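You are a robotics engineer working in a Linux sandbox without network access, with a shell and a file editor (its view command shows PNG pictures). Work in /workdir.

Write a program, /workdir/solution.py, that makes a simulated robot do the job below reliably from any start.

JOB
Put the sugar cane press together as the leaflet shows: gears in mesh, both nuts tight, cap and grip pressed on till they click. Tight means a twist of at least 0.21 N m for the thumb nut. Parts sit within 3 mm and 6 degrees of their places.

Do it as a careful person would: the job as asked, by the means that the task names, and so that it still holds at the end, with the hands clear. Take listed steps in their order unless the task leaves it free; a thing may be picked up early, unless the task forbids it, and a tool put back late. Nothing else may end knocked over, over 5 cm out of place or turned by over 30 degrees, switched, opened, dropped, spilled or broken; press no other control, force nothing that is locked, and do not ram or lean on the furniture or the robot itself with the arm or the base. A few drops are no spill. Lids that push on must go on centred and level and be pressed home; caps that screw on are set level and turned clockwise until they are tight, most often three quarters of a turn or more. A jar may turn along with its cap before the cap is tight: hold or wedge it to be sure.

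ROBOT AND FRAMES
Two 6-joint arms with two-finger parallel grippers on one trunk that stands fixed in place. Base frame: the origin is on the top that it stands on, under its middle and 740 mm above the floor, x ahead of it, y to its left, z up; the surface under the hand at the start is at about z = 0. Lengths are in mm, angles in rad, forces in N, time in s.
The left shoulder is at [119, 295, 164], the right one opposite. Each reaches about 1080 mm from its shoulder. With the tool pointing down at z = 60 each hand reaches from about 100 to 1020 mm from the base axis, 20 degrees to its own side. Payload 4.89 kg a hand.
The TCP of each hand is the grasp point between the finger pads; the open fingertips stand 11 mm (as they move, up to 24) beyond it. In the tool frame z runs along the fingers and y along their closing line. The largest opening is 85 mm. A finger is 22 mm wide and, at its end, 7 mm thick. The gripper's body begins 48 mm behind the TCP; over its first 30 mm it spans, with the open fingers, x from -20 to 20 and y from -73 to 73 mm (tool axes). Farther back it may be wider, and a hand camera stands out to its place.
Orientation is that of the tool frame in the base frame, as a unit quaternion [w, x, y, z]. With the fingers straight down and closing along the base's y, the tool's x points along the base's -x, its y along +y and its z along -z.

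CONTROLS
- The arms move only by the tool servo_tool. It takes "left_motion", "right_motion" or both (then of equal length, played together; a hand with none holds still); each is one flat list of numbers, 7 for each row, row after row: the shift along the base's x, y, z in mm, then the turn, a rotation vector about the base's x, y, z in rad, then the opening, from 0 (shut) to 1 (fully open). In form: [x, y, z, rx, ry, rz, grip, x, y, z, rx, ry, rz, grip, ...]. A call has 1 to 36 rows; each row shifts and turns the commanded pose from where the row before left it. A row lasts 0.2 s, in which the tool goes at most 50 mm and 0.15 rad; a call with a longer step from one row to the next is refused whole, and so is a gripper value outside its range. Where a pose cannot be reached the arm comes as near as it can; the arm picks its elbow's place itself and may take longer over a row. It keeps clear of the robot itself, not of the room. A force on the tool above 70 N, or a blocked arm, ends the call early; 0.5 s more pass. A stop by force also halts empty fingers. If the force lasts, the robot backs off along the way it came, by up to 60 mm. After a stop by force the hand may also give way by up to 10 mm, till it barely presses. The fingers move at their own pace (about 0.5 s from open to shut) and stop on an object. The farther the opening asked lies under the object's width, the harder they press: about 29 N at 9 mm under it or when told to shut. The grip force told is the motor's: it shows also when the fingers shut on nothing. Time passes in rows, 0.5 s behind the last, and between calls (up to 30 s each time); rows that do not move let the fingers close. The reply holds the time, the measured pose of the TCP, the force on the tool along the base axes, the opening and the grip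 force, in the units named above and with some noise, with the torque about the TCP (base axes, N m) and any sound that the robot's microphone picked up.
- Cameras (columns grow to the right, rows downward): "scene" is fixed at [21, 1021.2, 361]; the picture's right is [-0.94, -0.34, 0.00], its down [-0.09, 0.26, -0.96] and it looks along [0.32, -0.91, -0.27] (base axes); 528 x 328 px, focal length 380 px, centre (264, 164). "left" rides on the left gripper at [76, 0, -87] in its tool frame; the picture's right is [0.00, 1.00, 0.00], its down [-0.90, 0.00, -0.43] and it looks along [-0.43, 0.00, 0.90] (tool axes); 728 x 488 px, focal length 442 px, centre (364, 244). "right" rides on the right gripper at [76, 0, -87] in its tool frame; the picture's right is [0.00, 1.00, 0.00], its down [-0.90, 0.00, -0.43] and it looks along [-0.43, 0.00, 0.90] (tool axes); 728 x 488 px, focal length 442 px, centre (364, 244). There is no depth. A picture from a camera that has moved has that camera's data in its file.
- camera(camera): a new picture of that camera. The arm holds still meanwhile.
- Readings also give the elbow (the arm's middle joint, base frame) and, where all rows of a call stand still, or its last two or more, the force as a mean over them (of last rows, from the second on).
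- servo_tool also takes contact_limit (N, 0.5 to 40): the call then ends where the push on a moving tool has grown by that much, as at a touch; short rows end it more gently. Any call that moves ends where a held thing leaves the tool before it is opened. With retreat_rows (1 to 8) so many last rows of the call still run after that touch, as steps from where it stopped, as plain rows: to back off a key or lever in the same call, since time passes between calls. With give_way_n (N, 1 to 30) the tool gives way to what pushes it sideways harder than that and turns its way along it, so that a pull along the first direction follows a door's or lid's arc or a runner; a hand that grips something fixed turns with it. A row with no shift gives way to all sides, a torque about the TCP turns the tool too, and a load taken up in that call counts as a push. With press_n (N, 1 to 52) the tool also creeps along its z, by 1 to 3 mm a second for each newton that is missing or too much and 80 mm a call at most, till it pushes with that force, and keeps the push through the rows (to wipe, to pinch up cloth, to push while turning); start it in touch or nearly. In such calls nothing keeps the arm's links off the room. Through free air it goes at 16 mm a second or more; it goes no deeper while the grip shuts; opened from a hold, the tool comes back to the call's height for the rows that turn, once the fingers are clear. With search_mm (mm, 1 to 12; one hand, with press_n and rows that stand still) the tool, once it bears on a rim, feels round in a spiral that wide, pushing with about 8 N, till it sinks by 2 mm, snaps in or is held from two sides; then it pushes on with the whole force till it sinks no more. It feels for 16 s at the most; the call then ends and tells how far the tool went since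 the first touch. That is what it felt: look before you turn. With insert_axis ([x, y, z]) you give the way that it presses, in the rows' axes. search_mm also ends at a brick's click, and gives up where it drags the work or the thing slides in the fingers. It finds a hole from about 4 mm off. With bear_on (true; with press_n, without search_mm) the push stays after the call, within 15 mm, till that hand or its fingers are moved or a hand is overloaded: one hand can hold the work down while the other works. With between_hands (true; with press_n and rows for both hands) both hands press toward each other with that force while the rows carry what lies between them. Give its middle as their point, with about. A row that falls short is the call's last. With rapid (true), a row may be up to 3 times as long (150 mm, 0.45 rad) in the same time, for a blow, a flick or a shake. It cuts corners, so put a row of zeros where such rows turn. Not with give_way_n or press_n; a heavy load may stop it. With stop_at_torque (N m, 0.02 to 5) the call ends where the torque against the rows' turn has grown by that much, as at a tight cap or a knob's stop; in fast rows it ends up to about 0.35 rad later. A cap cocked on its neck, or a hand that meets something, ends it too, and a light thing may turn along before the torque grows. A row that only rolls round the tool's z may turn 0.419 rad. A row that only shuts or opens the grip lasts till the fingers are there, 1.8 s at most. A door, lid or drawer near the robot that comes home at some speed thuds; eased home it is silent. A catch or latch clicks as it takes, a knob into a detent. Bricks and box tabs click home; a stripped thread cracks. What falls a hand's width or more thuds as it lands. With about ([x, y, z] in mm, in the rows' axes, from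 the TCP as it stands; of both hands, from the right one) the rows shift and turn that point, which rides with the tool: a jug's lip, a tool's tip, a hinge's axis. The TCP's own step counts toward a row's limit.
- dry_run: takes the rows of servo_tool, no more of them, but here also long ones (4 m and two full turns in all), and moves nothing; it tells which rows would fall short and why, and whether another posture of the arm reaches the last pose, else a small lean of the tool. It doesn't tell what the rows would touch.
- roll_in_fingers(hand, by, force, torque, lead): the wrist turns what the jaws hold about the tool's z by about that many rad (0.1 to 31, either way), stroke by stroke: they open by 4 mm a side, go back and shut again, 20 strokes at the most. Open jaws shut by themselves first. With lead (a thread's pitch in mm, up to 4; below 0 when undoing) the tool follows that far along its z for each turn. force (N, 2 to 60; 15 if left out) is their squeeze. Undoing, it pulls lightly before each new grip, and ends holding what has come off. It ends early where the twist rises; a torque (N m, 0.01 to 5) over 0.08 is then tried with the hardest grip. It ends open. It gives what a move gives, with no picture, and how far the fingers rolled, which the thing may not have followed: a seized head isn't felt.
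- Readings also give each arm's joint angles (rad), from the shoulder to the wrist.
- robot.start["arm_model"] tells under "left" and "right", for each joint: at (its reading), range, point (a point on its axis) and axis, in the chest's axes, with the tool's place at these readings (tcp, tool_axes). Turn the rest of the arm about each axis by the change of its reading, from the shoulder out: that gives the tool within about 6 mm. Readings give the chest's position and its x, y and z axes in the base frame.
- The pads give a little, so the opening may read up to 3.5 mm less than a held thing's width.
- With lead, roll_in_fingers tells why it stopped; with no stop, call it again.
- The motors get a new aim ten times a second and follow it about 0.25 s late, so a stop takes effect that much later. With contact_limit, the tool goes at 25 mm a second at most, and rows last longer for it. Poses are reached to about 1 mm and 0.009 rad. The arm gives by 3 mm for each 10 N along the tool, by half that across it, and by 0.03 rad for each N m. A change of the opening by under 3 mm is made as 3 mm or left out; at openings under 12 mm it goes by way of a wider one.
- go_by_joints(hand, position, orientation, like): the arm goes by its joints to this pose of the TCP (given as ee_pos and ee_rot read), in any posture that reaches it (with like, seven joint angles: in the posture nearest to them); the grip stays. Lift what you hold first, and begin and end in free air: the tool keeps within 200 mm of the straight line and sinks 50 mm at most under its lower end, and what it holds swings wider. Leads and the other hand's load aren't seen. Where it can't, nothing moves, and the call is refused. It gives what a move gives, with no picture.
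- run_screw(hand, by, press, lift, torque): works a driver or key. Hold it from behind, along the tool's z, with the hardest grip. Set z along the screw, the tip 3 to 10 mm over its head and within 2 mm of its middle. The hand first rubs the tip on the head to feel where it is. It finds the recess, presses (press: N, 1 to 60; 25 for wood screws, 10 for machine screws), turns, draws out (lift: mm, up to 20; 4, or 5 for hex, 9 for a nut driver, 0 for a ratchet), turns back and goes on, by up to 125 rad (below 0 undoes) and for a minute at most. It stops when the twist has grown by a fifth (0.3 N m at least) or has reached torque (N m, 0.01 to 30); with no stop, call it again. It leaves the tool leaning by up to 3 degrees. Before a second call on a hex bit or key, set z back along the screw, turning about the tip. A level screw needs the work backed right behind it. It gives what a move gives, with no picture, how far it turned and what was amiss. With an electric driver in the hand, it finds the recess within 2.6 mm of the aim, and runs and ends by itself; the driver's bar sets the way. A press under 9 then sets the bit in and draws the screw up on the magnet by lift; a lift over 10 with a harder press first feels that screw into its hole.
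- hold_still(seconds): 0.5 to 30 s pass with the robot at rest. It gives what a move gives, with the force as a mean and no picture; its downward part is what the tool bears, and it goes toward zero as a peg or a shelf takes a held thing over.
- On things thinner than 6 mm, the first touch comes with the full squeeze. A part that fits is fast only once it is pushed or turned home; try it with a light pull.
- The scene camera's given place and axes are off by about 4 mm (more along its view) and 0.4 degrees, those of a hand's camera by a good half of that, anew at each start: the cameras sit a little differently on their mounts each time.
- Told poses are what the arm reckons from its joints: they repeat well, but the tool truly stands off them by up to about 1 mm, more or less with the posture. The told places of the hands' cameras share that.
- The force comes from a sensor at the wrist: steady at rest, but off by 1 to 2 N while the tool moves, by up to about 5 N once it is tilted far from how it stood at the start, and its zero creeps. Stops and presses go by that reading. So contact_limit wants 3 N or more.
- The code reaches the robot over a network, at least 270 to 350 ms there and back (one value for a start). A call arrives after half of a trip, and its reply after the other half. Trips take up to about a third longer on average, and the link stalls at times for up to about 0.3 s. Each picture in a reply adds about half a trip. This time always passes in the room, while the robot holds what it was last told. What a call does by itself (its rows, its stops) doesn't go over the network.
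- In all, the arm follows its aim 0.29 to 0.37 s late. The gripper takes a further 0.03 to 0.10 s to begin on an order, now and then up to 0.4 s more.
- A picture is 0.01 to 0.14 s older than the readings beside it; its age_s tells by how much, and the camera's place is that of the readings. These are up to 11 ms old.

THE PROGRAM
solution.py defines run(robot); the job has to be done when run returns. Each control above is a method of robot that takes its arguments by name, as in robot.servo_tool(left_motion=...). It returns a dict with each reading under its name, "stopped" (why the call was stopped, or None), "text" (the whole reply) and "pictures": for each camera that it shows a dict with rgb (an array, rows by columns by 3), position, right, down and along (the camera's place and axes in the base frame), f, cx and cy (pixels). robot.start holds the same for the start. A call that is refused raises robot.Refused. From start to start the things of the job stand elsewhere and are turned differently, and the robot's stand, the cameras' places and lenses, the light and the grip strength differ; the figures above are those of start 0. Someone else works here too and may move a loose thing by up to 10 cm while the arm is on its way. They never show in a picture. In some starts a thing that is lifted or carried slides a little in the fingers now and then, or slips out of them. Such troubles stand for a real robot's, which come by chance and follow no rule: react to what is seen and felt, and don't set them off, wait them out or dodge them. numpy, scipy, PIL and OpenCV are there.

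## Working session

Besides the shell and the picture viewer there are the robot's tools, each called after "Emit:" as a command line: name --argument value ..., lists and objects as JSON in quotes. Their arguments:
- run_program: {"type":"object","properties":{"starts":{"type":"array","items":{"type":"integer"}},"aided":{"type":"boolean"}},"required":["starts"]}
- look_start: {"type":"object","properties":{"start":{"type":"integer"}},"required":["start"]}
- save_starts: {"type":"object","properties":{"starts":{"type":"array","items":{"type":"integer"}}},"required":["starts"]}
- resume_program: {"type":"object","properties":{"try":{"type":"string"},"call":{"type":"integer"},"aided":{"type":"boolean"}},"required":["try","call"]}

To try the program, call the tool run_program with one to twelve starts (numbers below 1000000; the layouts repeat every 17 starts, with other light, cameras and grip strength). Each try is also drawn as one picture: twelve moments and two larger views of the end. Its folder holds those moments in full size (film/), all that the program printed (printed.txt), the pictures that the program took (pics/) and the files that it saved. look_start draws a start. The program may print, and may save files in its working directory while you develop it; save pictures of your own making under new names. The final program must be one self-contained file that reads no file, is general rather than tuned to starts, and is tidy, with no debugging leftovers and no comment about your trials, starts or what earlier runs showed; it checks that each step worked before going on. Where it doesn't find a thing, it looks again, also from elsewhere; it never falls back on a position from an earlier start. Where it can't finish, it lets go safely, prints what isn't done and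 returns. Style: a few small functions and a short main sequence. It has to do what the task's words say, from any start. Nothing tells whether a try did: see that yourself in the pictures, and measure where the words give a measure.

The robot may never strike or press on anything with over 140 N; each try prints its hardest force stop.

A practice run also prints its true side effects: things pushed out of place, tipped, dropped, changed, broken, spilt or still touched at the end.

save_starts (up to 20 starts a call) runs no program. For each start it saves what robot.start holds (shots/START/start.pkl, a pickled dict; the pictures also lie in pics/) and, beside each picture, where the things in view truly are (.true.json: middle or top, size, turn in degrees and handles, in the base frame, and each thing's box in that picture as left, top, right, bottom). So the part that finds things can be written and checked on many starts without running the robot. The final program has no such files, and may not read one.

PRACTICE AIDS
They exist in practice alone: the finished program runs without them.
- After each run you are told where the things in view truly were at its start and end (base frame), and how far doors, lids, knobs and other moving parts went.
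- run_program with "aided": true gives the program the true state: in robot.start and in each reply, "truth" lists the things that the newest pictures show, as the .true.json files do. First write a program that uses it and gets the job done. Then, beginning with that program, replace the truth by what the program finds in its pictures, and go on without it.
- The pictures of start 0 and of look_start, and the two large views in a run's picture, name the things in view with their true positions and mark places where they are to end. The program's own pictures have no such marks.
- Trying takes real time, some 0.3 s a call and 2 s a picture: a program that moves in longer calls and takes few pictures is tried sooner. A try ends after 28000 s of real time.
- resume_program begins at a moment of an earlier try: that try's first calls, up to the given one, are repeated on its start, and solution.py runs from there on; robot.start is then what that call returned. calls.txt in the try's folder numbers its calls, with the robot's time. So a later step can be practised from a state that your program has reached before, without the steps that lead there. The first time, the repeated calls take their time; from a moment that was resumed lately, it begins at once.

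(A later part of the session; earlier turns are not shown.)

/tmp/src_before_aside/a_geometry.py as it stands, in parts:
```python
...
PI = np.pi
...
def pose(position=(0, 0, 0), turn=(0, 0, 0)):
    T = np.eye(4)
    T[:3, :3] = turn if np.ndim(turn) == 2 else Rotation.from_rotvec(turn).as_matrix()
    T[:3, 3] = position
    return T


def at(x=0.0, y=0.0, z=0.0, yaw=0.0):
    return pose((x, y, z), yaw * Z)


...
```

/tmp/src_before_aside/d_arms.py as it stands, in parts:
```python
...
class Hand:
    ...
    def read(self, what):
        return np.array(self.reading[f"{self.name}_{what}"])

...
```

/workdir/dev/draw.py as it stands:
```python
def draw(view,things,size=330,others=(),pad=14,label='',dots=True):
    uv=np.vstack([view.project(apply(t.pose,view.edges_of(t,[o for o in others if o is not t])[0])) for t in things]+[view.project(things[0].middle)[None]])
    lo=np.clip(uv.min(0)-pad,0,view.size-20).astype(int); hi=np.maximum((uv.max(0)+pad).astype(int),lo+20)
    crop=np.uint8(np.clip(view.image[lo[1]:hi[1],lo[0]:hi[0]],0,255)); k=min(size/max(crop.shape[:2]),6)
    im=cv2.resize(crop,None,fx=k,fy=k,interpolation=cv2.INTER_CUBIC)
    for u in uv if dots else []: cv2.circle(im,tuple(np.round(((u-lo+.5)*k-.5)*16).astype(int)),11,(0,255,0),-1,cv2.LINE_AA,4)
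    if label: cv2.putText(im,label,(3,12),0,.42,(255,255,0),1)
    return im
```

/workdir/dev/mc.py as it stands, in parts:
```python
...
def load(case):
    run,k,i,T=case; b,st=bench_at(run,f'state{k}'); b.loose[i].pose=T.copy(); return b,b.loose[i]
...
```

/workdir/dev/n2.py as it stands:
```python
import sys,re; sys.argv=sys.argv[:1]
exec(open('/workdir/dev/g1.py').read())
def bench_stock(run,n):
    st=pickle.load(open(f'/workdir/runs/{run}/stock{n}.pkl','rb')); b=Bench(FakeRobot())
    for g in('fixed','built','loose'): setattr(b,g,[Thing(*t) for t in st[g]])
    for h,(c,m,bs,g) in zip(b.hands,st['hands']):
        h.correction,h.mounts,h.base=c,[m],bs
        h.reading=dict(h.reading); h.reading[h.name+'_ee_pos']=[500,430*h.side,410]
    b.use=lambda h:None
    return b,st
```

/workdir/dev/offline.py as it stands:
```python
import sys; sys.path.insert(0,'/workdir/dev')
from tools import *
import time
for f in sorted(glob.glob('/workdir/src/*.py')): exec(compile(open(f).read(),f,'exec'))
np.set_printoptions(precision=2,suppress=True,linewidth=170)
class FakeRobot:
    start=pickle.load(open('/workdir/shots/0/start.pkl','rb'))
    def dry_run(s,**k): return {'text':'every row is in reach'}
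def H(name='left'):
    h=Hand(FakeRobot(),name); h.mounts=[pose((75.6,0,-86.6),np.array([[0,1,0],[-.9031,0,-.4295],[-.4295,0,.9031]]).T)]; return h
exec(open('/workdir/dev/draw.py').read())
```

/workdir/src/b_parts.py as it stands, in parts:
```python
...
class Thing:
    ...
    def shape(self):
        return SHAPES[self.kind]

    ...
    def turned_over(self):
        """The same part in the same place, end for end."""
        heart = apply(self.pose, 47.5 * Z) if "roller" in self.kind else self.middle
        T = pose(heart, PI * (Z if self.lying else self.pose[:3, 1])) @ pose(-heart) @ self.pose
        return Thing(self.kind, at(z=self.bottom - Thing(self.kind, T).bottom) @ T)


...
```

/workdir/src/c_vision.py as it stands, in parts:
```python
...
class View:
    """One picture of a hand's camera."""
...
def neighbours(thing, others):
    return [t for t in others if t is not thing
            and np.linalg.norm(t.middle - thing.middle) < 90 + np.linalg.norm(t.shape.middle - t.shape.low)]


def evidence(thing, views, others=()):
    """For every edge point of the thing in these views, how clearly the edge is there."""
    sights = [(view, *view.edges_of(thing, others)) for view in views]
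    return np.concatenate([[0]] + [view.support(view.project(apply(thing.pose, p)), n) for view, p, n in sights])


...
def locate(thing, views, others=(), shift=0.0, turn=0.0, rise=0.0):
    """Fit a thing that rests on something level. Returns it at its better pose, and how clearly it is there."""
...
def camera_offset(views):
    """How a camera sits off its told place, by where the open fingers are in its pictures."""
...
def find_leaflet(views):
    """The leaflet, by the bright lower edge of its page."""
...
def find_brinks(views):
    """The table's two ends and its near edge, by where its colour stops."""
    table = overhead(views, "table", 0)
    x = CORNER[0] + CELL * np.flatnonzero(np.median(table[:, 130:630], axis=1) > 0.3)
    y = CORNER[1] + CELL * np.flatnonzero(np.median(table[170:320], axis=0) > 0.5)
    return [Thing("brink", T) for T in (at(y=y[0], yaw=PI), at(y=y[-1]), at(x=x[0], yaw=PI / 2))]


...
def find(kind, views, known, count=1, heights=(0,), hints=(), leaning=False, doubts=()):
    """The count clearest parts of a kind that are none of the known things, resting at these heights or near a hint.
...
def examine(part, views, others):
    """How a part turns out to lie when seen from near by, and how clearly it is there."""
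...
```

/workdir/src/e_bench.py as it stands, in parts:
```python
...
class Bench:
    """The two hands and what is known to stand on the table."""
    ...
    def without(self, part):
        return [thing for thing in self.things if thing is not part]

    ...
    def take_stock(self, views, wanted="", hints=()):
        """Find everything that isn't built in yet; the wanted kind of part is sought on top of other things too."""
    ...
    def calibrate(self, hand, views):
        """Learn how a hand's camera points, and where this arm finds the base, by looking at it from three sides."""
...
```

View /workdir/runs/035_start48/film.png

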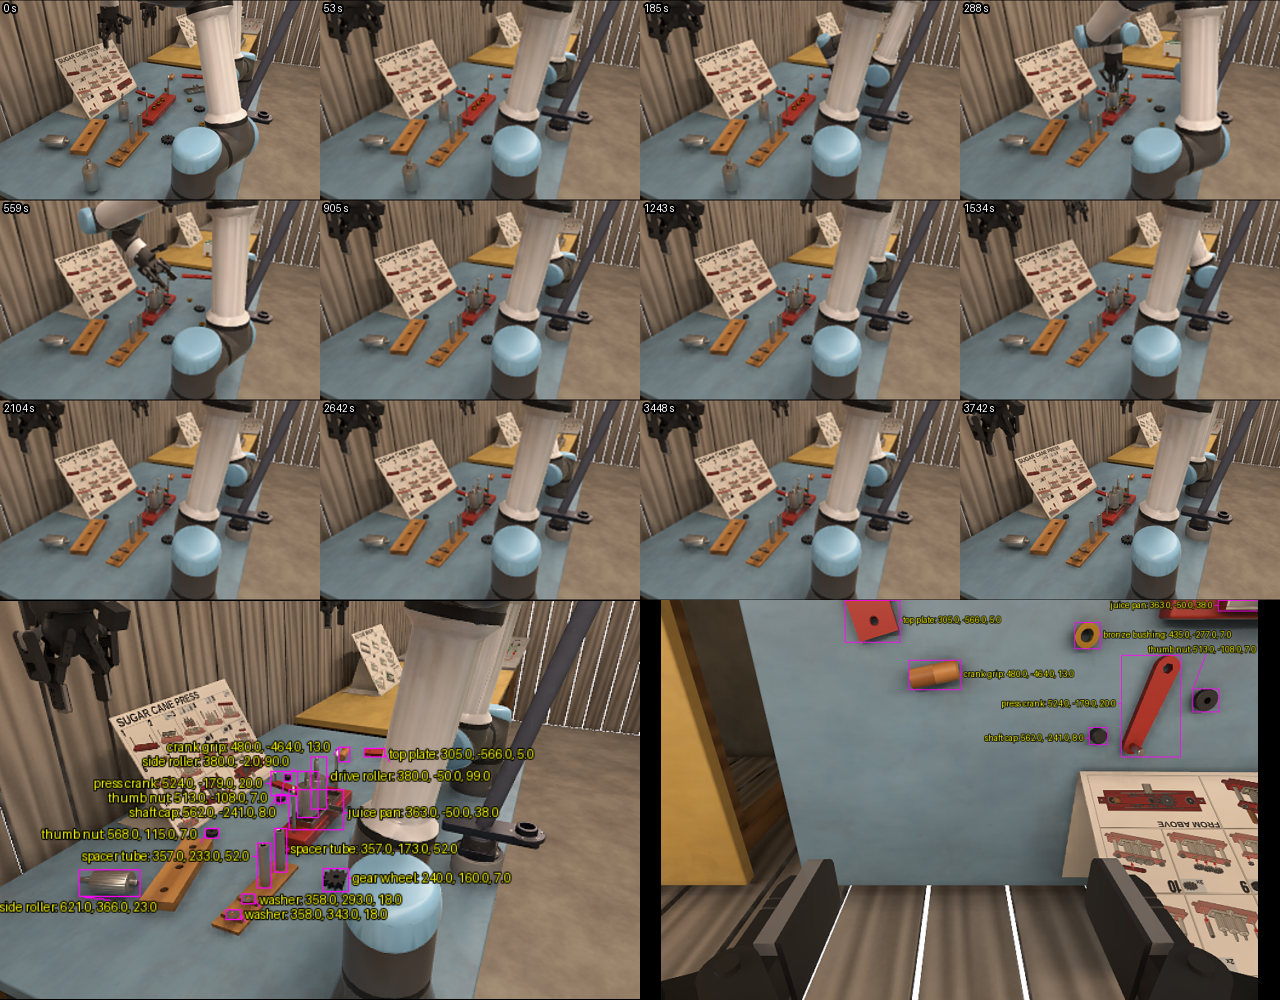

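```bash
cd /workdir; ls runs/035_start48 runs/035_start48/pics | head -30; ls runs/035_start48/pics | wc -l; sed -n 1,5p runs/035_start48/calls.txt | cut -c1-200; cat dev/h1.py | head -70
```

```text
runs/035_start48:
calls.txt
film
film.png
pics
printed.txt
solution.py

runs/035_start48/pics:
000_left.json
000_left.png
000_right.json
000_right.png
000_scene.json
000_scene.png
011_left.json
011_left.png
014_left.json
014_left.png
019_left.json
019_left.png
023_left.json
023_left.png
027_left.json
027_left.png
030_left.json
030_left.png
034_left.json
034_left.png
037_left.json
1192
1 1.5 s servo_tool
2 3.2 s servo_tool
3 3.6 s dry_run
4 5.8 s servo_tool
5 6.2 s dry_run
exec(open('/workdir/dev/offline.py').read())
def views_of(run,state):
    P=pickle.load(open(f'/workdir/runs/{run}/pics.pkl','rb')); st=pickle.load(open(f'/workdir/runs/{run}/{state}.pkl','rb'))
    hs={n:Hand(FakeRobot(),n) for n in('left','right')}
    for h,(c,m,b,g) in zip(hs.values(),st['hands']): h.correction,h.mounts,h.base=c,[m],b
    files=sorted((f for f in glob.glob(f'/workdir/runs/{run}/pics/*.png') if '/000_' not in f),key=lambda f:int(f.split('/')[-1].split('_')[0]))[-len(P):]
    class Lazy:
        ns=[p.get('n') for p in P]
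        def __len__(s): return len(P)
        def call(s,n): return s[s.ns.index(n)]
        def upto(s,n,k=2): i=max(j for j,m in enumerate(s.ns) if m<=n); return s[i-k+1:i+1]
        def __getitem__(s,i):
            if isinstance(i,slice): return [s[j] for j in range(len(P))[i]]
            p=P[i]; h=hs[p['hand']]; h.reading=p['reading']; pic=dict(p['pic'])
            if 'rgb' not in pic: pic['rgb']=np.array(Image.open(files[i]).convert('RGB'))
            v=View(pic,h); v.truth=p['truth']; v.n=p.get('n'); return v
    return hs,Lazy(),st
if __name__=='__main__':
    hs,V,st=views_of('015_start1','state12'); ims=[]
    for i,v in enumerate(V):
        for x in AXES:
            top=apply(v.hand.base,(x,0,150 if x else 158)); d=np.linalg.norm(v.camera[:3,3]-top); uv=v.project(top)
            if d<175 and v.shows(uv,40) and v.open_ground[v.cells(uv)]:
                u=uv.astype(int); im=cv2.resize(np.uint8(v.image[u[1]-40:u[1]+40,u[0]-40:u[0]+40]),None,fx=3.75,fy=3.75,interpolation=cv2.INTER_CUBIC); cv2.putText(im,f'{i} {x} d{d:.0f}',(3,12),0,.45,(255,255,0)); ims.append(im)
    ims+= [ims[0]*0]*(-len(ims)%6)
    Image.fromarray(np.vstack([np.hstack(ims[i:i+6]) for i in range(0,len(ims),6)])).save('/workdir/pics/m.png')
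def bench_at(run,state):
    st=pickle.load(open(f'/workdir/runs/{run}/{state}.pkl','rb')); b=Bench(FakeRobot())
    for g in('fixed','built','loose'): setattr(b,g,[Thing(*t) for t in st[g]])
    for h,(c,m,bs,g) in zip(b.hands,st['hands']):
        h.correction,h.mounts,h.base=c,[m],bs
        h.reading=dict(h.reading); h.reading[h.name+'_ee_pos']=[500,430*h.side,410]
    b.use=lambda h:None
    return b,st
```

```bash
cd /workdir && cat runs/035_start48/pics/011_left.json; echo; cat dev/offline.py | head -40; python3 - <<'EOF'
import glob,json,numpy as np
fs=sorted(glob.glob('runs/035_start48/pics/*.json'),key=lambda f:int(f.split('/')[-1].split('_')[0]))
for f in fs[3:130]:
    j=json.load(open(f)); p=np.array(j['position']); a=np.array(j['along'])
    print(f.split('/')[-1][:-5],p.round().astype(int),(p-a*p[2]/a[2])[:2].round().astype(int),end=' | ')
EOF
```

```text
{"position": [332.9, 159.4, 489.4], "right": [0.0008, 0.9999, 0.0112], "down": [0.9406, -0.0046, 0.3393], "along": [0.3393, 0.0103, -0.9406], "f": 442.1, "cx": 364.0, "cy": 244.0, "age_s": 0.032}
import sys; sys.path.insert(0,'/workdir/dev')
from tools import *
import time
for f in sorted(glob.glob('/workdir/src/*.py')): exec(compile(open(f).read(),f,'exec'))
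np.set_printoptions(precision=2,suppress=True,linewidth=170)
class FakeRobot:
    start=pickle.load(open('/workdir/shots/0/start.pkl','rb'))
    def dry_run(s,**k): return {'text':'every row is in reach'}
def H(name='left'):
    h=Hand(FakeRobot(),name); h.mounts=[pose((75.6,0,-86.6),np.array([[0,1,0],[-.9031,0,-.4295],[-.4295,0,.9031]]).T)]; return h
exec(open('/workdir/dev/draw.py').read())
011_left [333 159 489] [509 165] | 014_left [332 -59 488] [508 -60] | 019_left [404 330 500] [475 332] | 023_left [254 291 500] [327 290] | 027_left [310 301 344] [143 301] | 030_left [282  70 343] [112  71] | 034_left [254  60 500] [326  62] | 037_left [403  61 500] [475  62] | 041_left [558 101 500] [633  98] | 044_left [558 380 501] [631 381] | 051_right [ 404 -330  500] [ 476 -330] | 055_right [ 254 -291  500] [ 324 -288] | 059_right [ 311 -300  343] [ 143 -302] | 062_right [282 -71 343] [112 -69] | 066_right [254 -61 500] [325 -59] | 069_right [403 -60 499] [476 -62] | 073_right [ 559 -100  499] [ 631 -100] | 076_right [ 558 -380  500] [ 630 -378] | 080_right [377  27 316] [ 377 -124] | 084_right [ 378 -125  316] [376  27] | 087_right [302 -50 316] [451 -49] | 091_right [302 -49 247] [418 -49] | 097_left [380  28 318] [ 380 -125] | 101_left [ 379 -124  318] [380  27] | 104_left [305 -48 316] [455 -49] | 108_left [305 -50 247] [422 -48] | 120_right [ 222 -296  133] [ 222 -396] | 123_right [ 232 -391  168] [ 223 -401] | 133_right [380  -5 196] [381  10] | 145_right [342 -14 194] [384  12] | 149_right [378  -6 198] [378  11] | 160_left [292 529 249] [382 452] | 163_left [295 426 248] [380 510] | 173_left [325  53 257] [411 -34] | 189_left [322 -52 280] [422  38] | 193_left [325  51 281] [420 -40] | 201_left [440  32 267] [511 136] | 204_left [417 132 265] [526  68] | 211_left [326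   3 329] [ 435 -104] | 224_left [ 322 -101  298] [429  -3] | 227_left [326   3 300] [426 -94] | 235_left [601 397 198] [554 335] | 239_left [604 360 203] [556 344] | 242_left [666 318 322] [541 406] | 245_left [560 300 321] [650 422] | 248_left [544 407 322] [666 313] | 252_left [653 419 322] [554 300] | 256_left [404 330 501] [474 331] | 259_left [253 291 500] [326 290] | 262_left [310 300 344] [143 302] | 266_left [281  71 343] [113  71] | 269_left [254  60 500] [325  60] | 272_left [403  60 500] [478  61] | 275_left [558 100 500] [628 103] | 278_left [558 380 500] [631 381] | 284_right [ 403 -330  501] [ 475 -329] | 288_right [ 253 -291  500] [ 325 -290] | 291_right [ 311 -300  343] [ 143 -300] | 294_right [281 -70 343] [112 -70] | 297_right [253 -60 500] [325 -62] | 300_right [403 -61 500] [476 -60] | 303_right [ 558 -101  500] [ 631 -100] | 307_right [ 559 -380  500] [ 629 -381] | 318_left [600 398 198] [555 336] | 321_left [605 361 204] [555 344] | 324_left [667 319 322] [539 405] | 328_left [559 300 322] [651 423] | 331_left [544 407 321] [665 312] | 334_left [652 419 322] [554 300] | 338_left [404 371 501] [473 369] | 341_left [253 330 500] [327 332] | 344_left [310 340 343] [142 342] | 348_left [281 110 344] [112 109] | 351_left [253 101 500] [326 102] | 354_left [403 100 499] [476 102] | 357_left [558 140 500] [631 141] | 360_left [558 420 500] [633 419] | 366_right [ 403 -371  500] [ 474 -372] | 369_right [ 253 -330  499] [ 328 -328] | 372_right [ 311 -341  343] [ 142 -341] | 376_right [ 281 -111  342] [ 113 -110] | 379_right [ 254 -100  500] [ 326 -100] | 382_right [ 403 -100  500] [ 476 -100] | 385_right [ 558 -140  500] [ 631 -140] | 388_right [ 557 -421  500] [ 634 -419] | 399_left [600 398 199] [554 337] | 402_left [604 360 204] [556 344] | 405_left [667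 319 322] [539 405] | 408_left [560 299 322] [651 423] | 411_left [545 408 322] [665 314] | 415_left [653 418 322] [554 301] | 419_left [403 290 500] [475 290] | 422_left [253 249 501] [329 252] | 425_left [311 261 342] [141 261] | 428_left [281  30 343] [112  30] | 431_left [253  21 500] [326  21] | 434_left [403  21 500] [476  20] | 437_left [558  60 500] [630  63] | 440_left [558 340 500] [631 341] | 447_right [ 402 -290  501] [ 476 -292] | 450_right [ 254 -250  499] [ 326 -249] | 453_right [ 311 -261  342] [ 141 -260] | 456_right [281 -30 343] [113 -30] | 459_right [253 -21 500] [326 -19] | 462_right [403 -21 500] [477 -19] | 465_right [558 -61 500] [631 -59] | 468_right [ 559 -340  500] [ 629 -341] | 479_left [600 398 198] [555 336] | 482_left [604 361 205] [555 344] | 485_left [666 318 322] [539 406] | 488_left [559 300 321] [649 424] | 491_left [544 408 321] [664 314] | 494_left [652 420 323] [554 300] | 499_left [404 350 501] [473 350] | 502_left [253 311 500] [327 313] | 505_left [311 320 344] [142 320] | 508_left [280  91 343] [114  92] | 511_left [254  80 501] [325  80] | 514_left [403  81 500] [475  81] | 517_left [558 120 500] [630 121] | 520_left [559 401 500] [630 400] | 526_right [ 403 -350  501] [ 476 -350] | 529_right [ 253 -310  499] [ 326 -310] | 533_right [ 311 -321  342] [ 141 -320] | 536_right [281 -90 343] [113 -92] | 539_right [253 -82 500] [325 -77] | 542_right [404 -80 499] [477 -80] | 
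```

```bash
cd /workdir && python3 - <<'EOF'
from PIL import Image
ims=[Image.open(f'runs/035_start48/pics/{n}_left.png') for n in (235,239)]
W=Image.new('RGB',(728*2,488)); [W.paste(im,(728*i,0)) for i,im in enumerate(ims)]; W.save('pics/m48.png')
EOF
cat dev/draw.py | head -30
```

```text
def draw(view,things,size=330,others=(),pad=14,label='',dots=True):
    uv=np.vstack([view.project(apply(t.pose,view.edges_of(t,[o for o in others if o is not t])[0])) for t in things]+[view.project(things[0].middle)[None]])
    lo=np.clip(uv.min(0)-pad,0,view.size-20).astype(int); hi=np.maximum((uv.max(0)+pad).astype(int),lo+20)
    crop=np.uint8(np.clip(view.image[lo[1]:hi[1],lo[0]:hi[0]],0,255)); k=min(size/max(crop.shape[:2]),6)
    im=cv2.resize(crop,None,fx=k,fy=k,interpolation=cv2.INTER_CUBIC)
    for u in uv if dots else []: cv2.circle(im,tuple(np.round(((u-lo+.5)*k-.5)*16).astype(int)),11,(0,255,0),-1,cv2.LINE_AA,4)
    if label: cv2.putText(im,label,(3,12),0,.42,(255,255,0),1)
    return im
```

View /workdir/pics/m48.png

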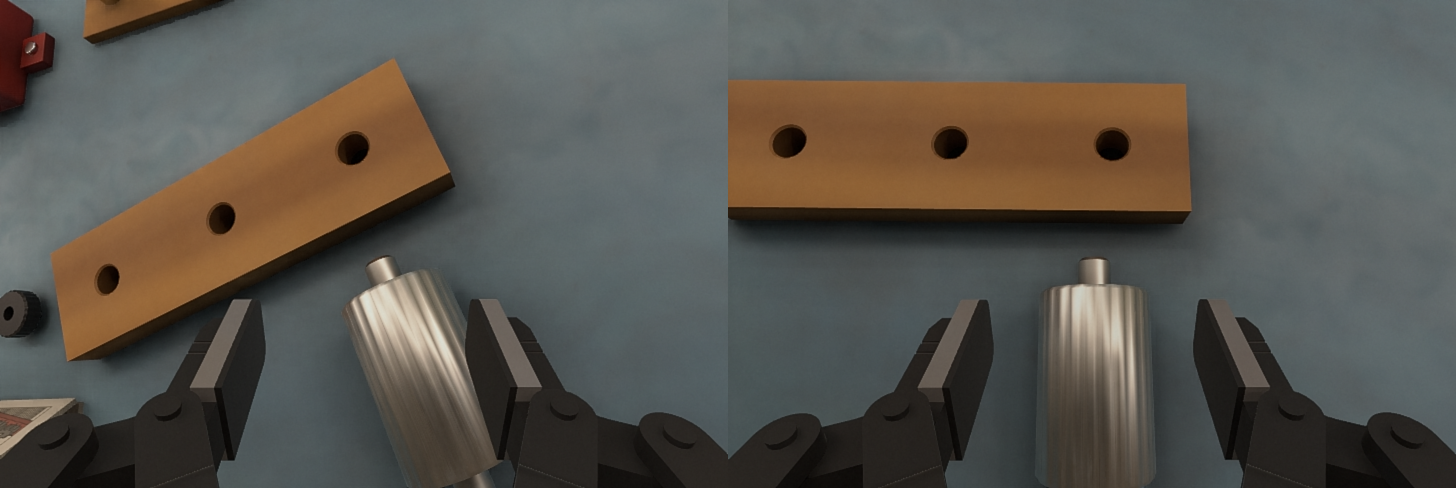

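```bash
cd /workdir && cat > dev/cv.py <<'EOF'
"""views from a clean run's pics folder"""
exec(open('/workdir/dev/offline.py').read())
import json
def clean_view(run,n,hs,opening=85):
    f=glob.glob(f'/workdir/runs/{run}/pics/{n:03d}_*.json')[0]; name=f.split('_')[-1][:-5]
    pic=json.load(open(f)); pic['rgb']=np.array(Image.open(f[:-4]+'png').convert('RGB'))
    h=hs[name]; h.reading=dict(h.reading); h.reading[name+'_opening']=opening
    v=View(pic,h); v.n=n; return v
def numbers(run): return sorted(int(f.split('/')[-1].split('_')[0]) for f in glob.glob(f'/workdir/runs/{run}/pics/*.json') if '/000_' not in f)
def clean_hands(run):
    hs={n:H(n) for n in('left','right')}; ns=numbers(run); V=[clean_view(run,n,hs) for n in ns[:26]]
    b=Bench(FakeRobot()); b.hands=list(hs.values())
    for h in hs.values(): h.correction=camera_offset([v for v in V[2:18] if v.hand is h])
    fixed=b.fixed+[*find_brinks(V[2:18]),find_leaflet(V[2:18])]; b.fixed=fixed
    base=find('base',V[2:18],fixed+find('plate',V[2:18],fixed))[0]
    if base.pose[1,0]>0: base.pose=base.pose@at(yaw=PI)
    b.built=[base]
    for h in b.hands[::-1]:
        close=[v for v in V[18:26] if v.hand is h]; b.use=lambda h:None; b.look_from=lambda *a:close
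        b.calibrate(h,V[2:18])
    return hs,b,V
EOF
cat > dev/r48.py <<'EOF'
exec(open('/workdir/dev/cv.py').read())
run='035_start48'; hs,b,V=clean_hands(run)
b.take_stock(V[2:]); 
for t in b.loose: print(t.kind,t.middle,t.pose[:3,2])
r=[t for t in b.loose if t.kind=='side roller' and t.lying][0]
vs=[clean_view(run,n,hs,60) for n in(235,239)]
seen,clear=examine(r,vs,b.without(r)); print(seen.middle,seen.pose[:3,2],clear)
for v in vs: e=evidence(seen,[v],neighbours(seen,b.without(r))); print(len(e),e.mean())
pickle.dump((seen.pose,{n:h.correction for n,h in hs.items()}),open('/workdir/dev/r48.pkl','wb'))
ims=[draw(v,[seen],500) for v in vs]; Hh=max(i.shape[0] for i in ims)
Image.fromarray(np.hstack([np.pad(i,((0,Hh-i.shape[0]),(0,0),(0,0))) for i in ims])).save('/workdir/pics/m48b.png')
EOF
time python3 dev/r48.py
```

```text
plate [ 304.18 -565.65    5.  ] [0. 0. 1.]
holder [533.69 266.83  10.  ] [0. 0. 1.]
rack [356.83 258.24   8.5 ] [0. 0. 1.]
pan [ 275.94 -370.91    7.25] [0. 0. 1.]
crank [ 523.13 -178.97   19.75] [0. 0. 1.]
side roller [350.17 479.5   58.  ] [0. 0. 1.]
drive roller [482.73  93.43  67.  ] [0. 0. 1.]
side roller [621.61 365.67  22.78] [0.95 0.32 0.  ]
gear [158.08 226.79   7.  ] [0. 0. 1.]
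gear [ 199.84 -136.52    7.  ] [0. 0. 1.]
gear [240.04 159.67   7.  ] [0. 0. 1.]
washer [357.33 343.13  18.  ] [0. 0. 1.]
washer [357.04 293.12  18.  ] [0. 0. 1.]
spacer [356.75 173.42  52.5 ] [0. 0. 1.]
spacer [356.91 233.14  52.5 ] [0. 0. 1.]
grip [ 479.8  -464.31   12.47] [ 0.19 -0.98  0.  ]
bushing [ 273.72 -203.84    7.  ] [0. 0. 1.]
bushing [148.22  -0.58   7.  ] [0. 0. 1.]
bushing [ 434.13 -277.07    7.  ] [0. 0. 1.]
cap [ 561.94 -240.57    8.  ] [0. 0. 1.]
nut [567.18 114.67   7.  ] [0. 0. 1.]
nut [ 512.32 -108.42    7.  ] [0. 0. 1.]
[604.59 360.59  22.78] [-0.95 -0.32  0.  ] 0.35091145833333326
238 0.340731586752348
260 0.3791251885369532
real	1m29.505s
user	1m32.622s
sys	0m1.012s
```

View /workdir/pics/m48b.png

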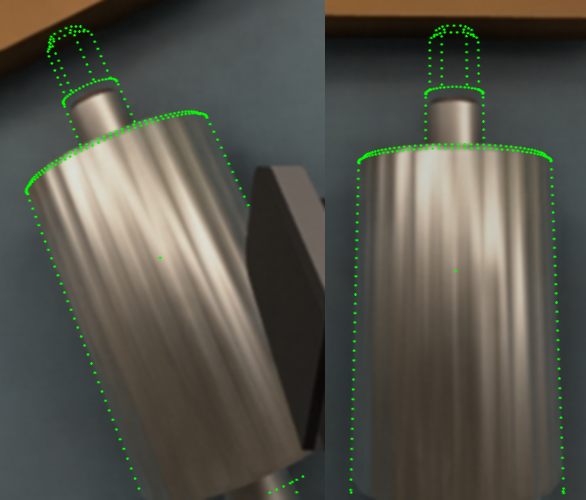

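```bash
cd /workdir && cat >> dev/r48.py <<'EOF'
others=b.without(r); nb=neighbours(r,others)
ab=[clean_view(run,n,hs,60) for n in(242,245,248,252)]
for name,views in(('inspect',vs),('about',ab),('all',vs+ab)):
    fits=[locate(r,views,others,5,.08,1)]
    for _ in range(2): fits.append(locate(fits[-1][0].turned_over(),views,others,5,.08,1))
    for t,c in fits: e=evidence(t,views,nb); print(name,t.middle,t.pose[:3,2],'clear %.2f n %d'%(c,len(e)),[round((e-f).sum(),1) for f in(.12,.2,.3)])
pickle.dump(([(t.kind,t.pose) for t in b.things],{n:h.correction for n,h in hs.items()}),open('/workdir/dev/r48.pkl','wb'))
EOF
time python3 dev/r48.py | tail -9; cat dev/n3.py | head -50; cat dev/o1.py | head -40
```

```text
inspect [623.74 367.01  22.78] [0.95 0.32 0.  ] clear 0.40 n 307 [np.float64(90.4), np.float64(65.8), np.float64(35.1)]
inspect [604.59 360.59  22.78] [-0.95 -0.32  0.  ] clear 0.35 n 497 [np.float64(120.0), np.float64(80.3), np.float64(30.6)]
inspect [623.73 367.01  22.78] [0.95 0.32 0.  ] clear 0.40 n 307 [np.float64(90.5), np.float64(66.0), np.float64(35.3)]
about [621.07 366.32  22.78] [0.95 0.32 0.  ] clear 0.35 n 1618 [np.float64(371.9), np.float64(242.4), np.float64(80.6)]
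about [602.82 360.34  22.78] [-0.95 -0.32  0.  ] clear 0.30 n 1616 [np.float64(293.5), np.float64(164.2), np.float64(2.6)]
about [621.04 366.33  22.78] [0.95 0.32 0.  ] clear 0.35 n 1618 [np.float64(374.8), np.float64(245.3), np.float64(83.5)]
all [621.37 366.28  22.78] [0.95 0.32 0.  ] clear 0.34 n 1968 [np.float64(441.2), np.float64(283.8), np.float64(87.0)]
all [603.97 360.53  22.78] [-0.95 -0.32  0.  ] clear 0.30 n 2116 [np.float64(385.2), np.float64(215.9), np.float64(4.3)]
all [621.31 366.28  22.78] [0.95 0.32 0.  ] clear 0.34 n 1968 [np.float64(439.6), np.float64(282.1), np.float64(85.3)]
"""redo stored take_stock calls and compare: n3.py glob..."""
import sys; PAT=sys.argv[1:]
exec(open('/workdir/dev/n2.py').read())
for pat in PAT:
  for f in sorted(glob.glob(f'/workdir/runs/{pat}.pkl')):
    run,n=f.split('/')[-2],int(f.split('stock')[-1][:-4]); b,st=bench_stock(run,n)
    if 'ns' not in st: continue
    hs,V,_=views_of(run,f'stock{n}'); vs=[V.call(k) for k in st['ns']]; ref=b.loose; b.loose=[Thing(*t) for t in st['old']]; t0=time.time()
    hints=[]
    if st['wanted']:
        step=STEPS[len(b.built)-1]; goal=step.goals(b.hands[0])[0]; hints=[Thing(step.kind,at(z=z)@goal) for z in(0,step.entry-step.z)]
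    if len(b.fixed)==4: b.fixed[3:3]=[Thing('brink',at(0,b.built[0].pose[1,3]+s*650,0,y)) for s,y in((-1,PI),(1,0))]+[Thing('brink',at(-45,0,0,PI/2))]
    b.take_stock(vs,st['wanted'],hints)
    same=lambda a,c:a.kind==c.kind and np.linalg.norm(a.middle-c.middle)<2.5 and tilt_between(a.pose,c.pose)<.2
    d=lambda t:f'{t.kind}{t.middle.round()}t{np.degrees(tilt_between(t.pose,np.eye(4))):.0f}'
    print(run,n,st['wanted'],f'{time.time()-t0:.0f}s','was',[d(t) for t in ref if not any(same(t,u) for u in b.loose)],'now',[d(t) for t in b.loose if not any(same(t,u) for u in ref)],flush=True)
"""collect nut/cap examines: both ways round"""
import sys,re; sys.argv=sys.argv[:1]
exec(open('/workdir/dev/g1.py').read())
out=[]
for f in sorted(glob.glob('/workdir/runs/02[4-9]_start*/log.txt')+glob.glob('/workdir/runs/03*_start*/log.txt')):
    run=f.split('/')[-2]
    L=[l for l in open(f) if re.search(r'examine (cap|nut) ',l)]
    if not L or not glob.glob(f'/workdir/runs/{run}/pics.pkl'): continue
    sts=sorted(glob.glob(f'/workdir/runs/{run}/state*.pkl'))
    try: hs,V,st=views_of(run,sts[0].split('/')[-1][:-4])
    except Exception as e: print(run,e); continue
    for l in L:
        m=re.search(r'#(\d+) examine (\w+) mid \[(.*?)\] yaw (\S+) tilt (\S+) .* clear (\S+)',l); n=int(m[1]); kind=m[2]; mid=np.array(m[3].split(),float); tilt=float(m[5])
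        if float(m[6])<.3 or mid[2]>15: continue
        try: vs=V.upto(n,2)
        except Exception as e: print(run,n,e); continue
        if 20<tilt<160:
            c=[locate(Thing(kind,at(*mid[:2],0,y)@resting(kind,LYING)),vs,(),3,.15) for y in np.arange(0,PI,.3)]
            t=max(c,key=lambda c:c[1])[0]; hyp=[t,t.turned_over()]
        else: hyp=[Thing(kind,at(*mid[:2])@resting(kind,turn)) for turn in(STANDING,UPSIDE_DOWN)]
        fits=[locate(locate(t,vs,(),5,.08)[0],vs,(),2,.08) for t in hyp]
        out.append(dict(run=run,n=n,kind=kind,tilt=tilt,poses=[t.pose for t,c in fits],clear=[c for t,c in fits],ev=[evidence(t,vs) for t,c in fits],crops=[crop(v,mid,20,150) for v in vs],state=sts[0].split('/')[-1][:-4]))
pickle.dump(out,open('/workdir/dev/ends.pkl','wb')); print(len(out))
real	1m18.595s
user	1m21.747s
sys	0m0.687s
```

```bash
cd /workdir && tail -32 runs/035_start50/calls.txt | tr '\n' ';'; ls runs/035_start50/pics | sort -n | tail -12; python3 - <<'EOF'
from PIL import Image
import glob,json
fs=sorted(glob.glob('runs/035_start50/pics/*.png'),key=lambda f:int(f.split('/')[-1].split('_')[0]))[-6:]
W=Image.new('RGB',(1455,650))
for i,f in enumerate(fs):
    W.paste(Image.open(f).resize((485,325)),(485*(i%3),325*(i//3))); print(f,json.load(open(f[:-3]+'json')))
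W.save('pics/m50.png')
EOF
```

```text
1058 2136.4 s camera;1059 2138.4 s servo_tool;1060 2138.8 s dry_run;1061 2139.2 s dry_run;1062 2144.6 s servo_tool;1063 2144.9 s camera;1064 2145.4 s dry_run;1065 2149.5 s servo_tool;1066 2149.8 s camera;1067 2151.8 s servo_tool;1068 2154.9 s servo_tool;1069 2156.3 s servo_tool;1070 2157.9 s servo_tool;1071 2158.3 s dry_run;1072 2162.5 s servo_tool;1073 2162.8 s camera;1074 2165.0 s servo_tool;1075 2166.4 s servo_tool;1076 2169.6 s servo_tool;1077 2172.8 s servo_tool;1078 2175.4 s servo_tool;1079 2178.0 s servo_tool;1080 2179.6 s servo_tool;1081 2181.0 s servo_tool;1082 2182.4 s servo_tool;1083 2183.9 s servo_tool;1084 2185.3 s servo_tool;1085 2186.7 s servo_tool;1086 2189.1 s servo_tool;1087 2192.2 s servo_tool;1088 2192.6 s dry_run;1089 2196.3 s servo_tool;1105_right.json
1105_right.png
1117_right.json
1117_right.png
1120_right.json
1120_right.png
1125_right.json
1125_right.png
1128_right.json
1128_right.png
1135_right.json
1135_right.png
runs/035_start50/pics/1105_right.png {'position': [229.7, 3.6, 174.8], 'right': [-1.0, 0.0027, -0.0041], 'down': [0.0045, 0.8264, -0.5631], 'along': [0.0018, -0.5631, -0.8264], 'f': 442.1, 'cx': 364.0, 'cy': 244.0, 'age_s': 0.026}
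runs/035_start50/pics/1117_right.png {'position': [413.3, -124.8, 318.4], 'right': [-0.8982, -0.4397, -0.0026], 'down': [-0.3977, 0.8098, 0.4315], 'along': [-0.1877, 0.3886, -0.9021], 'f': 442.1, 'cx': 364.0, 'cy': 244.0, 'age_s': 0.021}
runs/035_start50/pics/1120_right.png {'position': [314.9, -95.3, 318.1], 'right': [-0.5106, 0.8598, -0.0013], 'down': [0.7755, 0.4611, 0.4313], 'along': [0.3714, 0.2191, -0.9023], 'f': 442.1, 'cx': 364.0, 'cy': 244.0, 'age_s': 0.041}
runs/035_start50/pics/1125_right.png {'position': [279.9, -107.6, 192.4], 'right': [-0.7578, -0.6524, 0.0092], 'down': [-0.5863, 0.6871, 0.4292], 'along': [-0.2863, 0.3199, -0.9031], 'f': 442.1, 'cx': 364.0, 'cy': 244.0, 'age_s': 0.038}
runs/035_start50/pics/1128_right.png {'position': [176.1, -104.9, 193.6], 'right': [-0.707, 0.7072, -0.0002], 'down': [0.6374, 0.6373, 0.4331], 'along': [0.3064, 0.3061, -0.9013], 'f': 442.1, 'cx': 364.0, 'cy': 244.0, 'age_s': 0.048}
runs/035_start50/pics/1135_right.png {'position': [319.4, -94.5, 345.4], 'right': [-0.5007, 0.8656, 0.0003], 'down': [0.7798, 0.4508, 0.4344], 'along': [0.3759, 0.2177, -0.9007], 'f': 442.1, 'cx': 364.0, 'cy': 244.0, 'age_s': 0.04}
```

View /workdir/pics/m50.png

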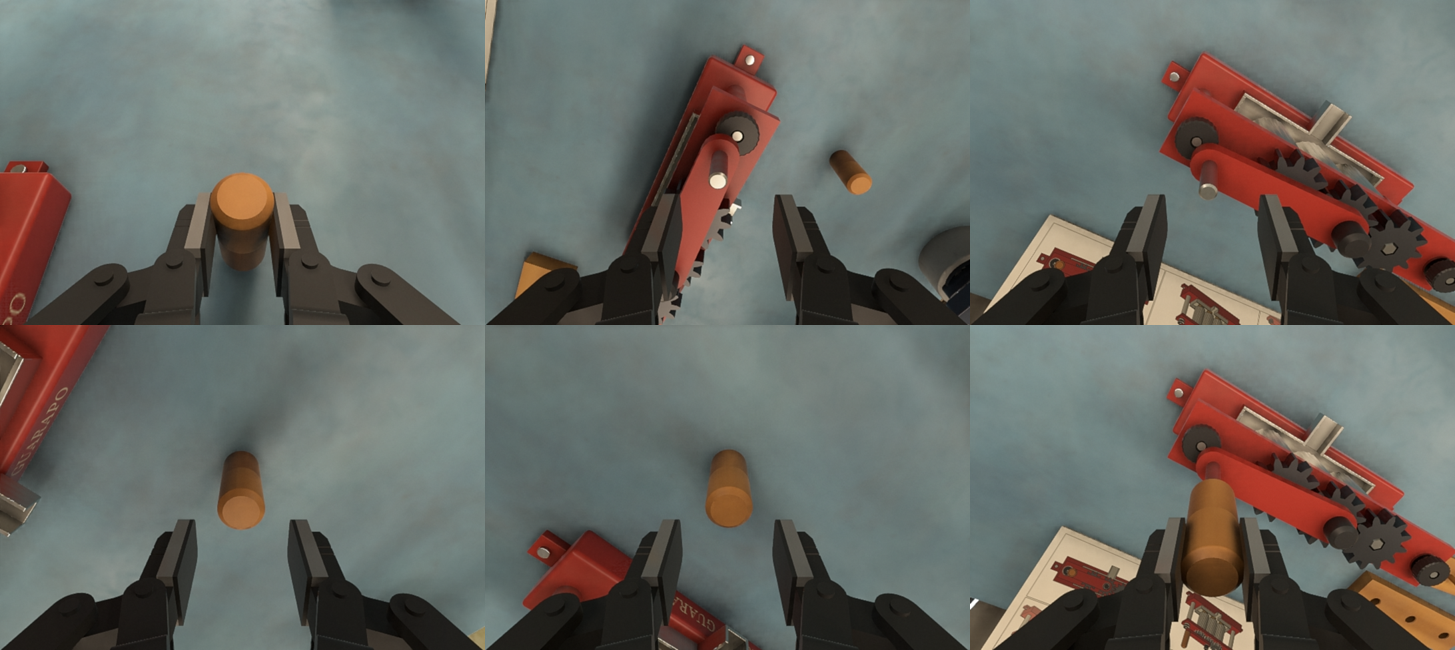

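```bash
cd /workdir && for s in 33 34 40 41; do echo "== $s"; tail -n 400 runs/034_start$s/log.txt | awk '/STEP 19/{f=1} f' | grep -v -E "dry_run|camera" | tail -9 | cut -c1-260; done; for s in 47 49 51 52 53 54; do echo $s $(tac runs/035_start$s/calls.txt | awk '/camera/{exit} {print $2}' | tac | awk 'NR>1{printf "%.1f ",$1-p} {p=$1}'); done
```

```text
== 33
   #1017 t=2067.4 servo_tool right {'press_n': 15} pos=[384.6, -55.1, 215.3] F=[-0.4, -4.8, 14.6] M=[0.09, -0.05, 0.06] open=24.9 |  | ['left_mean force=[1.0, -1.1, -0.39]', 'right_mean force=[-1.27, -3.94, 12.71]', "right joints allow a turn about the tool's 
   #1018 t=2070.0 servo_tool right {'press_n': 25} pos=[385.4, -54.9, 208.3] F=[-1.9, -5.2, 23.4] M=[0.13, 0.06, 0.07] open=24.9 |  | ['left_mean force=[0.95, -1.11, -0.42]', 'right_mean force=[-1.31, -5.35, 19.62]', "right joints allow a turn about the tool's
   #1019 t=2071.3 servo_tool right {'contact_limit': 10} pos=[383.8, -54.8, 208.0] F=[3.5, -5.7, 23.4] M=[0.07, -0.26, 0.02] open=24.9 |  | ["right joints allow a turn about the tool's z of=[2.967, -2.967]"]
  #1019 let go grip mid [383.96 -54.83 180.6 ] yaw -105.1 tilt 0.9
   #1020 t=2073.8 servo_tool right {} pos=[383.3, -54.7, 209.5] F=[0.1, 0.0, 0.5] M=[-0.01, 0.02, 0.03] open=40.9 |  | ['left_mean force=[0.93, -1.13, -0.4]', 'right_mean force=[-0.36, 0.01, 0.96]', "right joints allow a turn about the tool's z of=[2.967, -2.9
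   #1021 t=2076.8 servo_tool right {'contact_limit': 10} pos=[380.3, -54.4, 245.4] F=[-0.9, 0.0, -0.6] M=[0.0, -0.13, 0.03] open=40.9 |  | ["right joints allow a turn about the tool's z of=[2.967, -2.967]"]
== state 20 at call 1021 t=2076.8
ALL DONE
   #1023 t=2080.8 servo_tool right {} pos=[500.5, -429.9, 409.2] F=[-0.5, 0.3, 0.3] M=[-0.04, -0.07, 0.06] open=40.9 |  | ['left_mean force=[0.86, -1.02, -0.42]', 'right_mean force=[-1.26, -0.58, 0.57]', "right joints allow a turn about the tool's z of=[3.316,
== 34
   #1036 t=1996.7 servo_tool right {'contact_limit': 7} pos=[382.8, -54.5, 217.5] F=[-0.6, -0.2, -0.5] M=[-0.05, -0.08, 0.01] open=24.8 |  | ["right joints allow a turn about the tool's z of=[2.967, -2.967]"]
   #1037 t=1999.3 servo_tool right {'press_n': 15} pos=[383.8, -54.8, 214.5] F=[-1.3, -4.0, 12.8] M=[0.02, -0.01, 0.04] open=24.8 |  | ['left_mean force=[0.04, -0.31, -1.0]', 'right_mean force=[-1.24, -3.94, 12.09]', "right joints allow a turn about the tool's
   #1038 t=2000.6 servo_tool right {'contact_limit': 10} pos=[382.6, -54.7, 214.6] F=[0.4, -4.0, 12.8] M=[0.02, -0.22, -0.03] open=24.8 |  | ["right joints allow a turn about the tool's z of=[2.967, -2.967]"]
  #1038 let go grip mid [382.9  -54.48 185.8 ] yaw 0.0 tilt 0.7
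   #1039 t=2003.1 servo_tool right {} pos=[382.8, -54.6, 215.9] F=[-0.4, -0.1, -0.4] M=[-0.03, -0.08, 0.0] open=40.7 |  | ['left_mean force=[0.03, -0.31, -1.01]', 'right_mean force=[-0.15, 0.1, -0.13]', "right joints allow a turn about the tool's z of=[2.967, 
   #1040 t=2006.1 servo_tool right {'contact_limit': 10} pos=[381.1, -53.7, 254.4] F=[0.0, 0.2, -1.1] M=[-0.08, 0.0, -0.01] open=40.7 |  | ["right joints allow a turn about the tool's z of=[2.967, -2.967]"]
== state 20 at call 1040 t=2006.1
ALL DONE
   #1042 t=2010.0 servo_tool right {} pos=[500.2, -430.7, 409.3] F=[-0.1, 0.5, -0.6] M=[-0.12, 0.0, -0.01] open=40.7 |  | ['left_mean force=[0.1, -0.25, -1.14]', 'right_mean force=[-0.36, -0.36, -0.35]', "right joints allow a turn about the tool's z of=[3.316,
== 40
   #1340 t=2821.4 servo_tool right {'press_n': 15} pos=[383.3, -155.7, 215.3] F=[0.3, -2.0, 13.6] M=[0.06, 0.12, 0.05] open=25.0 |  | ['left_mean force=[0.64, -0.03, -0.09]', 'right_mean force=[0.09, -1.81, 12.45]', "right joints allow a turn about the tool's 
   #1341 t=2824.0 servo_tool right {'press_n': 25} pos=[384.1, -155.5, 212.0] F=[-0.5, -4.5, 22.5] M=[0.01, 0.18, 0.03] open=25.4 |  | ['left_mean force=[0.65, -0.03, -0.07]', 'right_mean force=[-0.66, -4.54, 21.37]', "right joints allow a turn about the tool'
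   #1342 t=2825.4 servo_tool right {'contact_limit': 10} pos=[383.0, -155.5, 211.0] F=[2.9, -2.8, 20.2] M=[0.12, 0.08, 0.0] open=25.4 |  | ["right joints allow a turn about the tool's z of=[2.967, -3.142]"]
  #1342 let go grip mid [ 383.33 -155.37  182.9 ] yaw -120.1 tilt 0.5
   #1343 t=2827.9 servo_tool right {} pos=[383.3, -155.1, 212.9] F=[0.8, 1.1, 0.0] M=[-0.17, 0.11, 0.02] open=41.7 |  | ['left_mean force=[0.65, -0.01, -0.07]', 'right_mean force=[0.82, 1.16, 0.03]', "right joints allow a turn about the tool's z of=[2.967, -3.
   #1344 t=2830.9 servo_tool right {'contact_limit': 10} pos=[380.5, -155.2, 247.5] F=[0.4, 0.9, -0.9] M=[-0.13, 0.04, 0.01] open=41.7 |  | ["right joints allow a turn about the tool's z of=[2.967, -3.142]"]
== state 20 at call 1344 t=2830.9
ALL DONE
   #1346 t=2834.5 servo_tool right {} pos=[499.4, -430.4, 410.3] F=[0.1, 0.6, -0.1] M=[-0.11, 0.01, 0.01] open=41.7 |  | ['left_mean force=[0.65, 0.01, -0.1]', 'right_mean force=[0.02, 0.13, 0.17]', "right joints allow a turn about the tool's z of=[3.316, -2.6
== 41
   #1401 t=2813.1 servo_tool right {'press_n': 15} pos=[381.5, -155.0, 214.9] F=[-0.6, -5.3, 14.8] M=[0.13, -0.06, 0.0] open=24.8 |  | ['left_mean force=[0.23, -0.72, 0.31]', 'right_mean force=[-0.81, -4.92, 12.96]', "right joints allow a turn about the tool's
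   #1402 t=2815.7 servo_tool right {'press_n': 25} pos=[381.8, -154.7, 213.1] F=[-0.8, -6.1, 24.9] M=[0.19, 0.06, 0.0] open=24.8 |  | ['left_mean force=[0.23, -0.71, 0.31]', 'right_mean force=[-0.9, -6.35, 23.04]', "right joints allow a turn about the tool's z
   #1403 t=2817.1 servo_tool right {'contact_limit': 10} pos=[380.9, -154.7, 213.1] F=[2.2, -5.1, 21.6] M=[0.25, -0.1, -0.04] open=24.8 |  | ["right joints allow a turn about the tool's z of=[2.967, -3.142]"]
  #1403 let go grip mid [ 381.26 -154.5   185.  ] yaw -135.5 tilt 0.8
   #1404 t=2819.5 servo_tool right {} pos=[380.8, -154.7, 214.8] F=[0.0, -0.5, -0.8] M=[0.07, -0.01, -0.02] open=41.3 |  | ['left_mean force=[0.19, -0.72, 0.34]', 'right_mean force=[0.37, -0.7, -0.54]', "right joints allow a turn about the tool's z of=[2.967, 
   #1405 t=2822.5 servo_tool right {'contact_limit': 10} pos=[378.5, -154.2, 249.5] F=[-0.2, -0.9, -0.9] M=[0.13, -0.04, -0.03] open=41.3 |  | ["right joints allow a turn about the tool's z of=[2.967, -3.142]"]
== state 20 at call 1405 t=2822.5
ALL DONE
   #1407 t=2826.1 servo_tool right {} pos=[500.3, -430.1, 410.4] F=[0.2, -0.2, -1.0] M=[0.03, 0.03, -0.02] open=41.3 |  | ['left_mean force=[0.23, -0.67, 0.32]', 'right_mean force=[-0.22, -0.91, -0.48]', "right joints allow a turn about the tool's z of=[3.316,
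47 1.4 1.3 1.3 3.2 3.1 2.6 2.5 1.3 1.4 2.8 2.9 0.4 3.1
49 1.5 1.4 3.2 3.3 2.8 2.6 1.4 1.4 2.9 3.1 0.4 3.2
51 2.6 1.3 1.4 1.3 1.3 1.3 1.3 1.4 1.3 2.1 1.3 1.4 1.3 1.3 3.1 3.1 2.5 2.6 1.3 1.3 2.4 3.0 0.4 3.5
52 1.4 1.4 1.4 1.5 1.4 1.4 3.2 3.2 2.6 2.6 1.5 1.4 1.4 2.9 3.1 0.4 3.2
53 1.4 3.3 3.2 2.6 2.6 1.4 1.4 2.8 3.1 0.4 3.4
54 1.3 3.1 3.1 2.5 2.4 1.3 1.3 1.3 2.3 3.0 0.3 2.7
```

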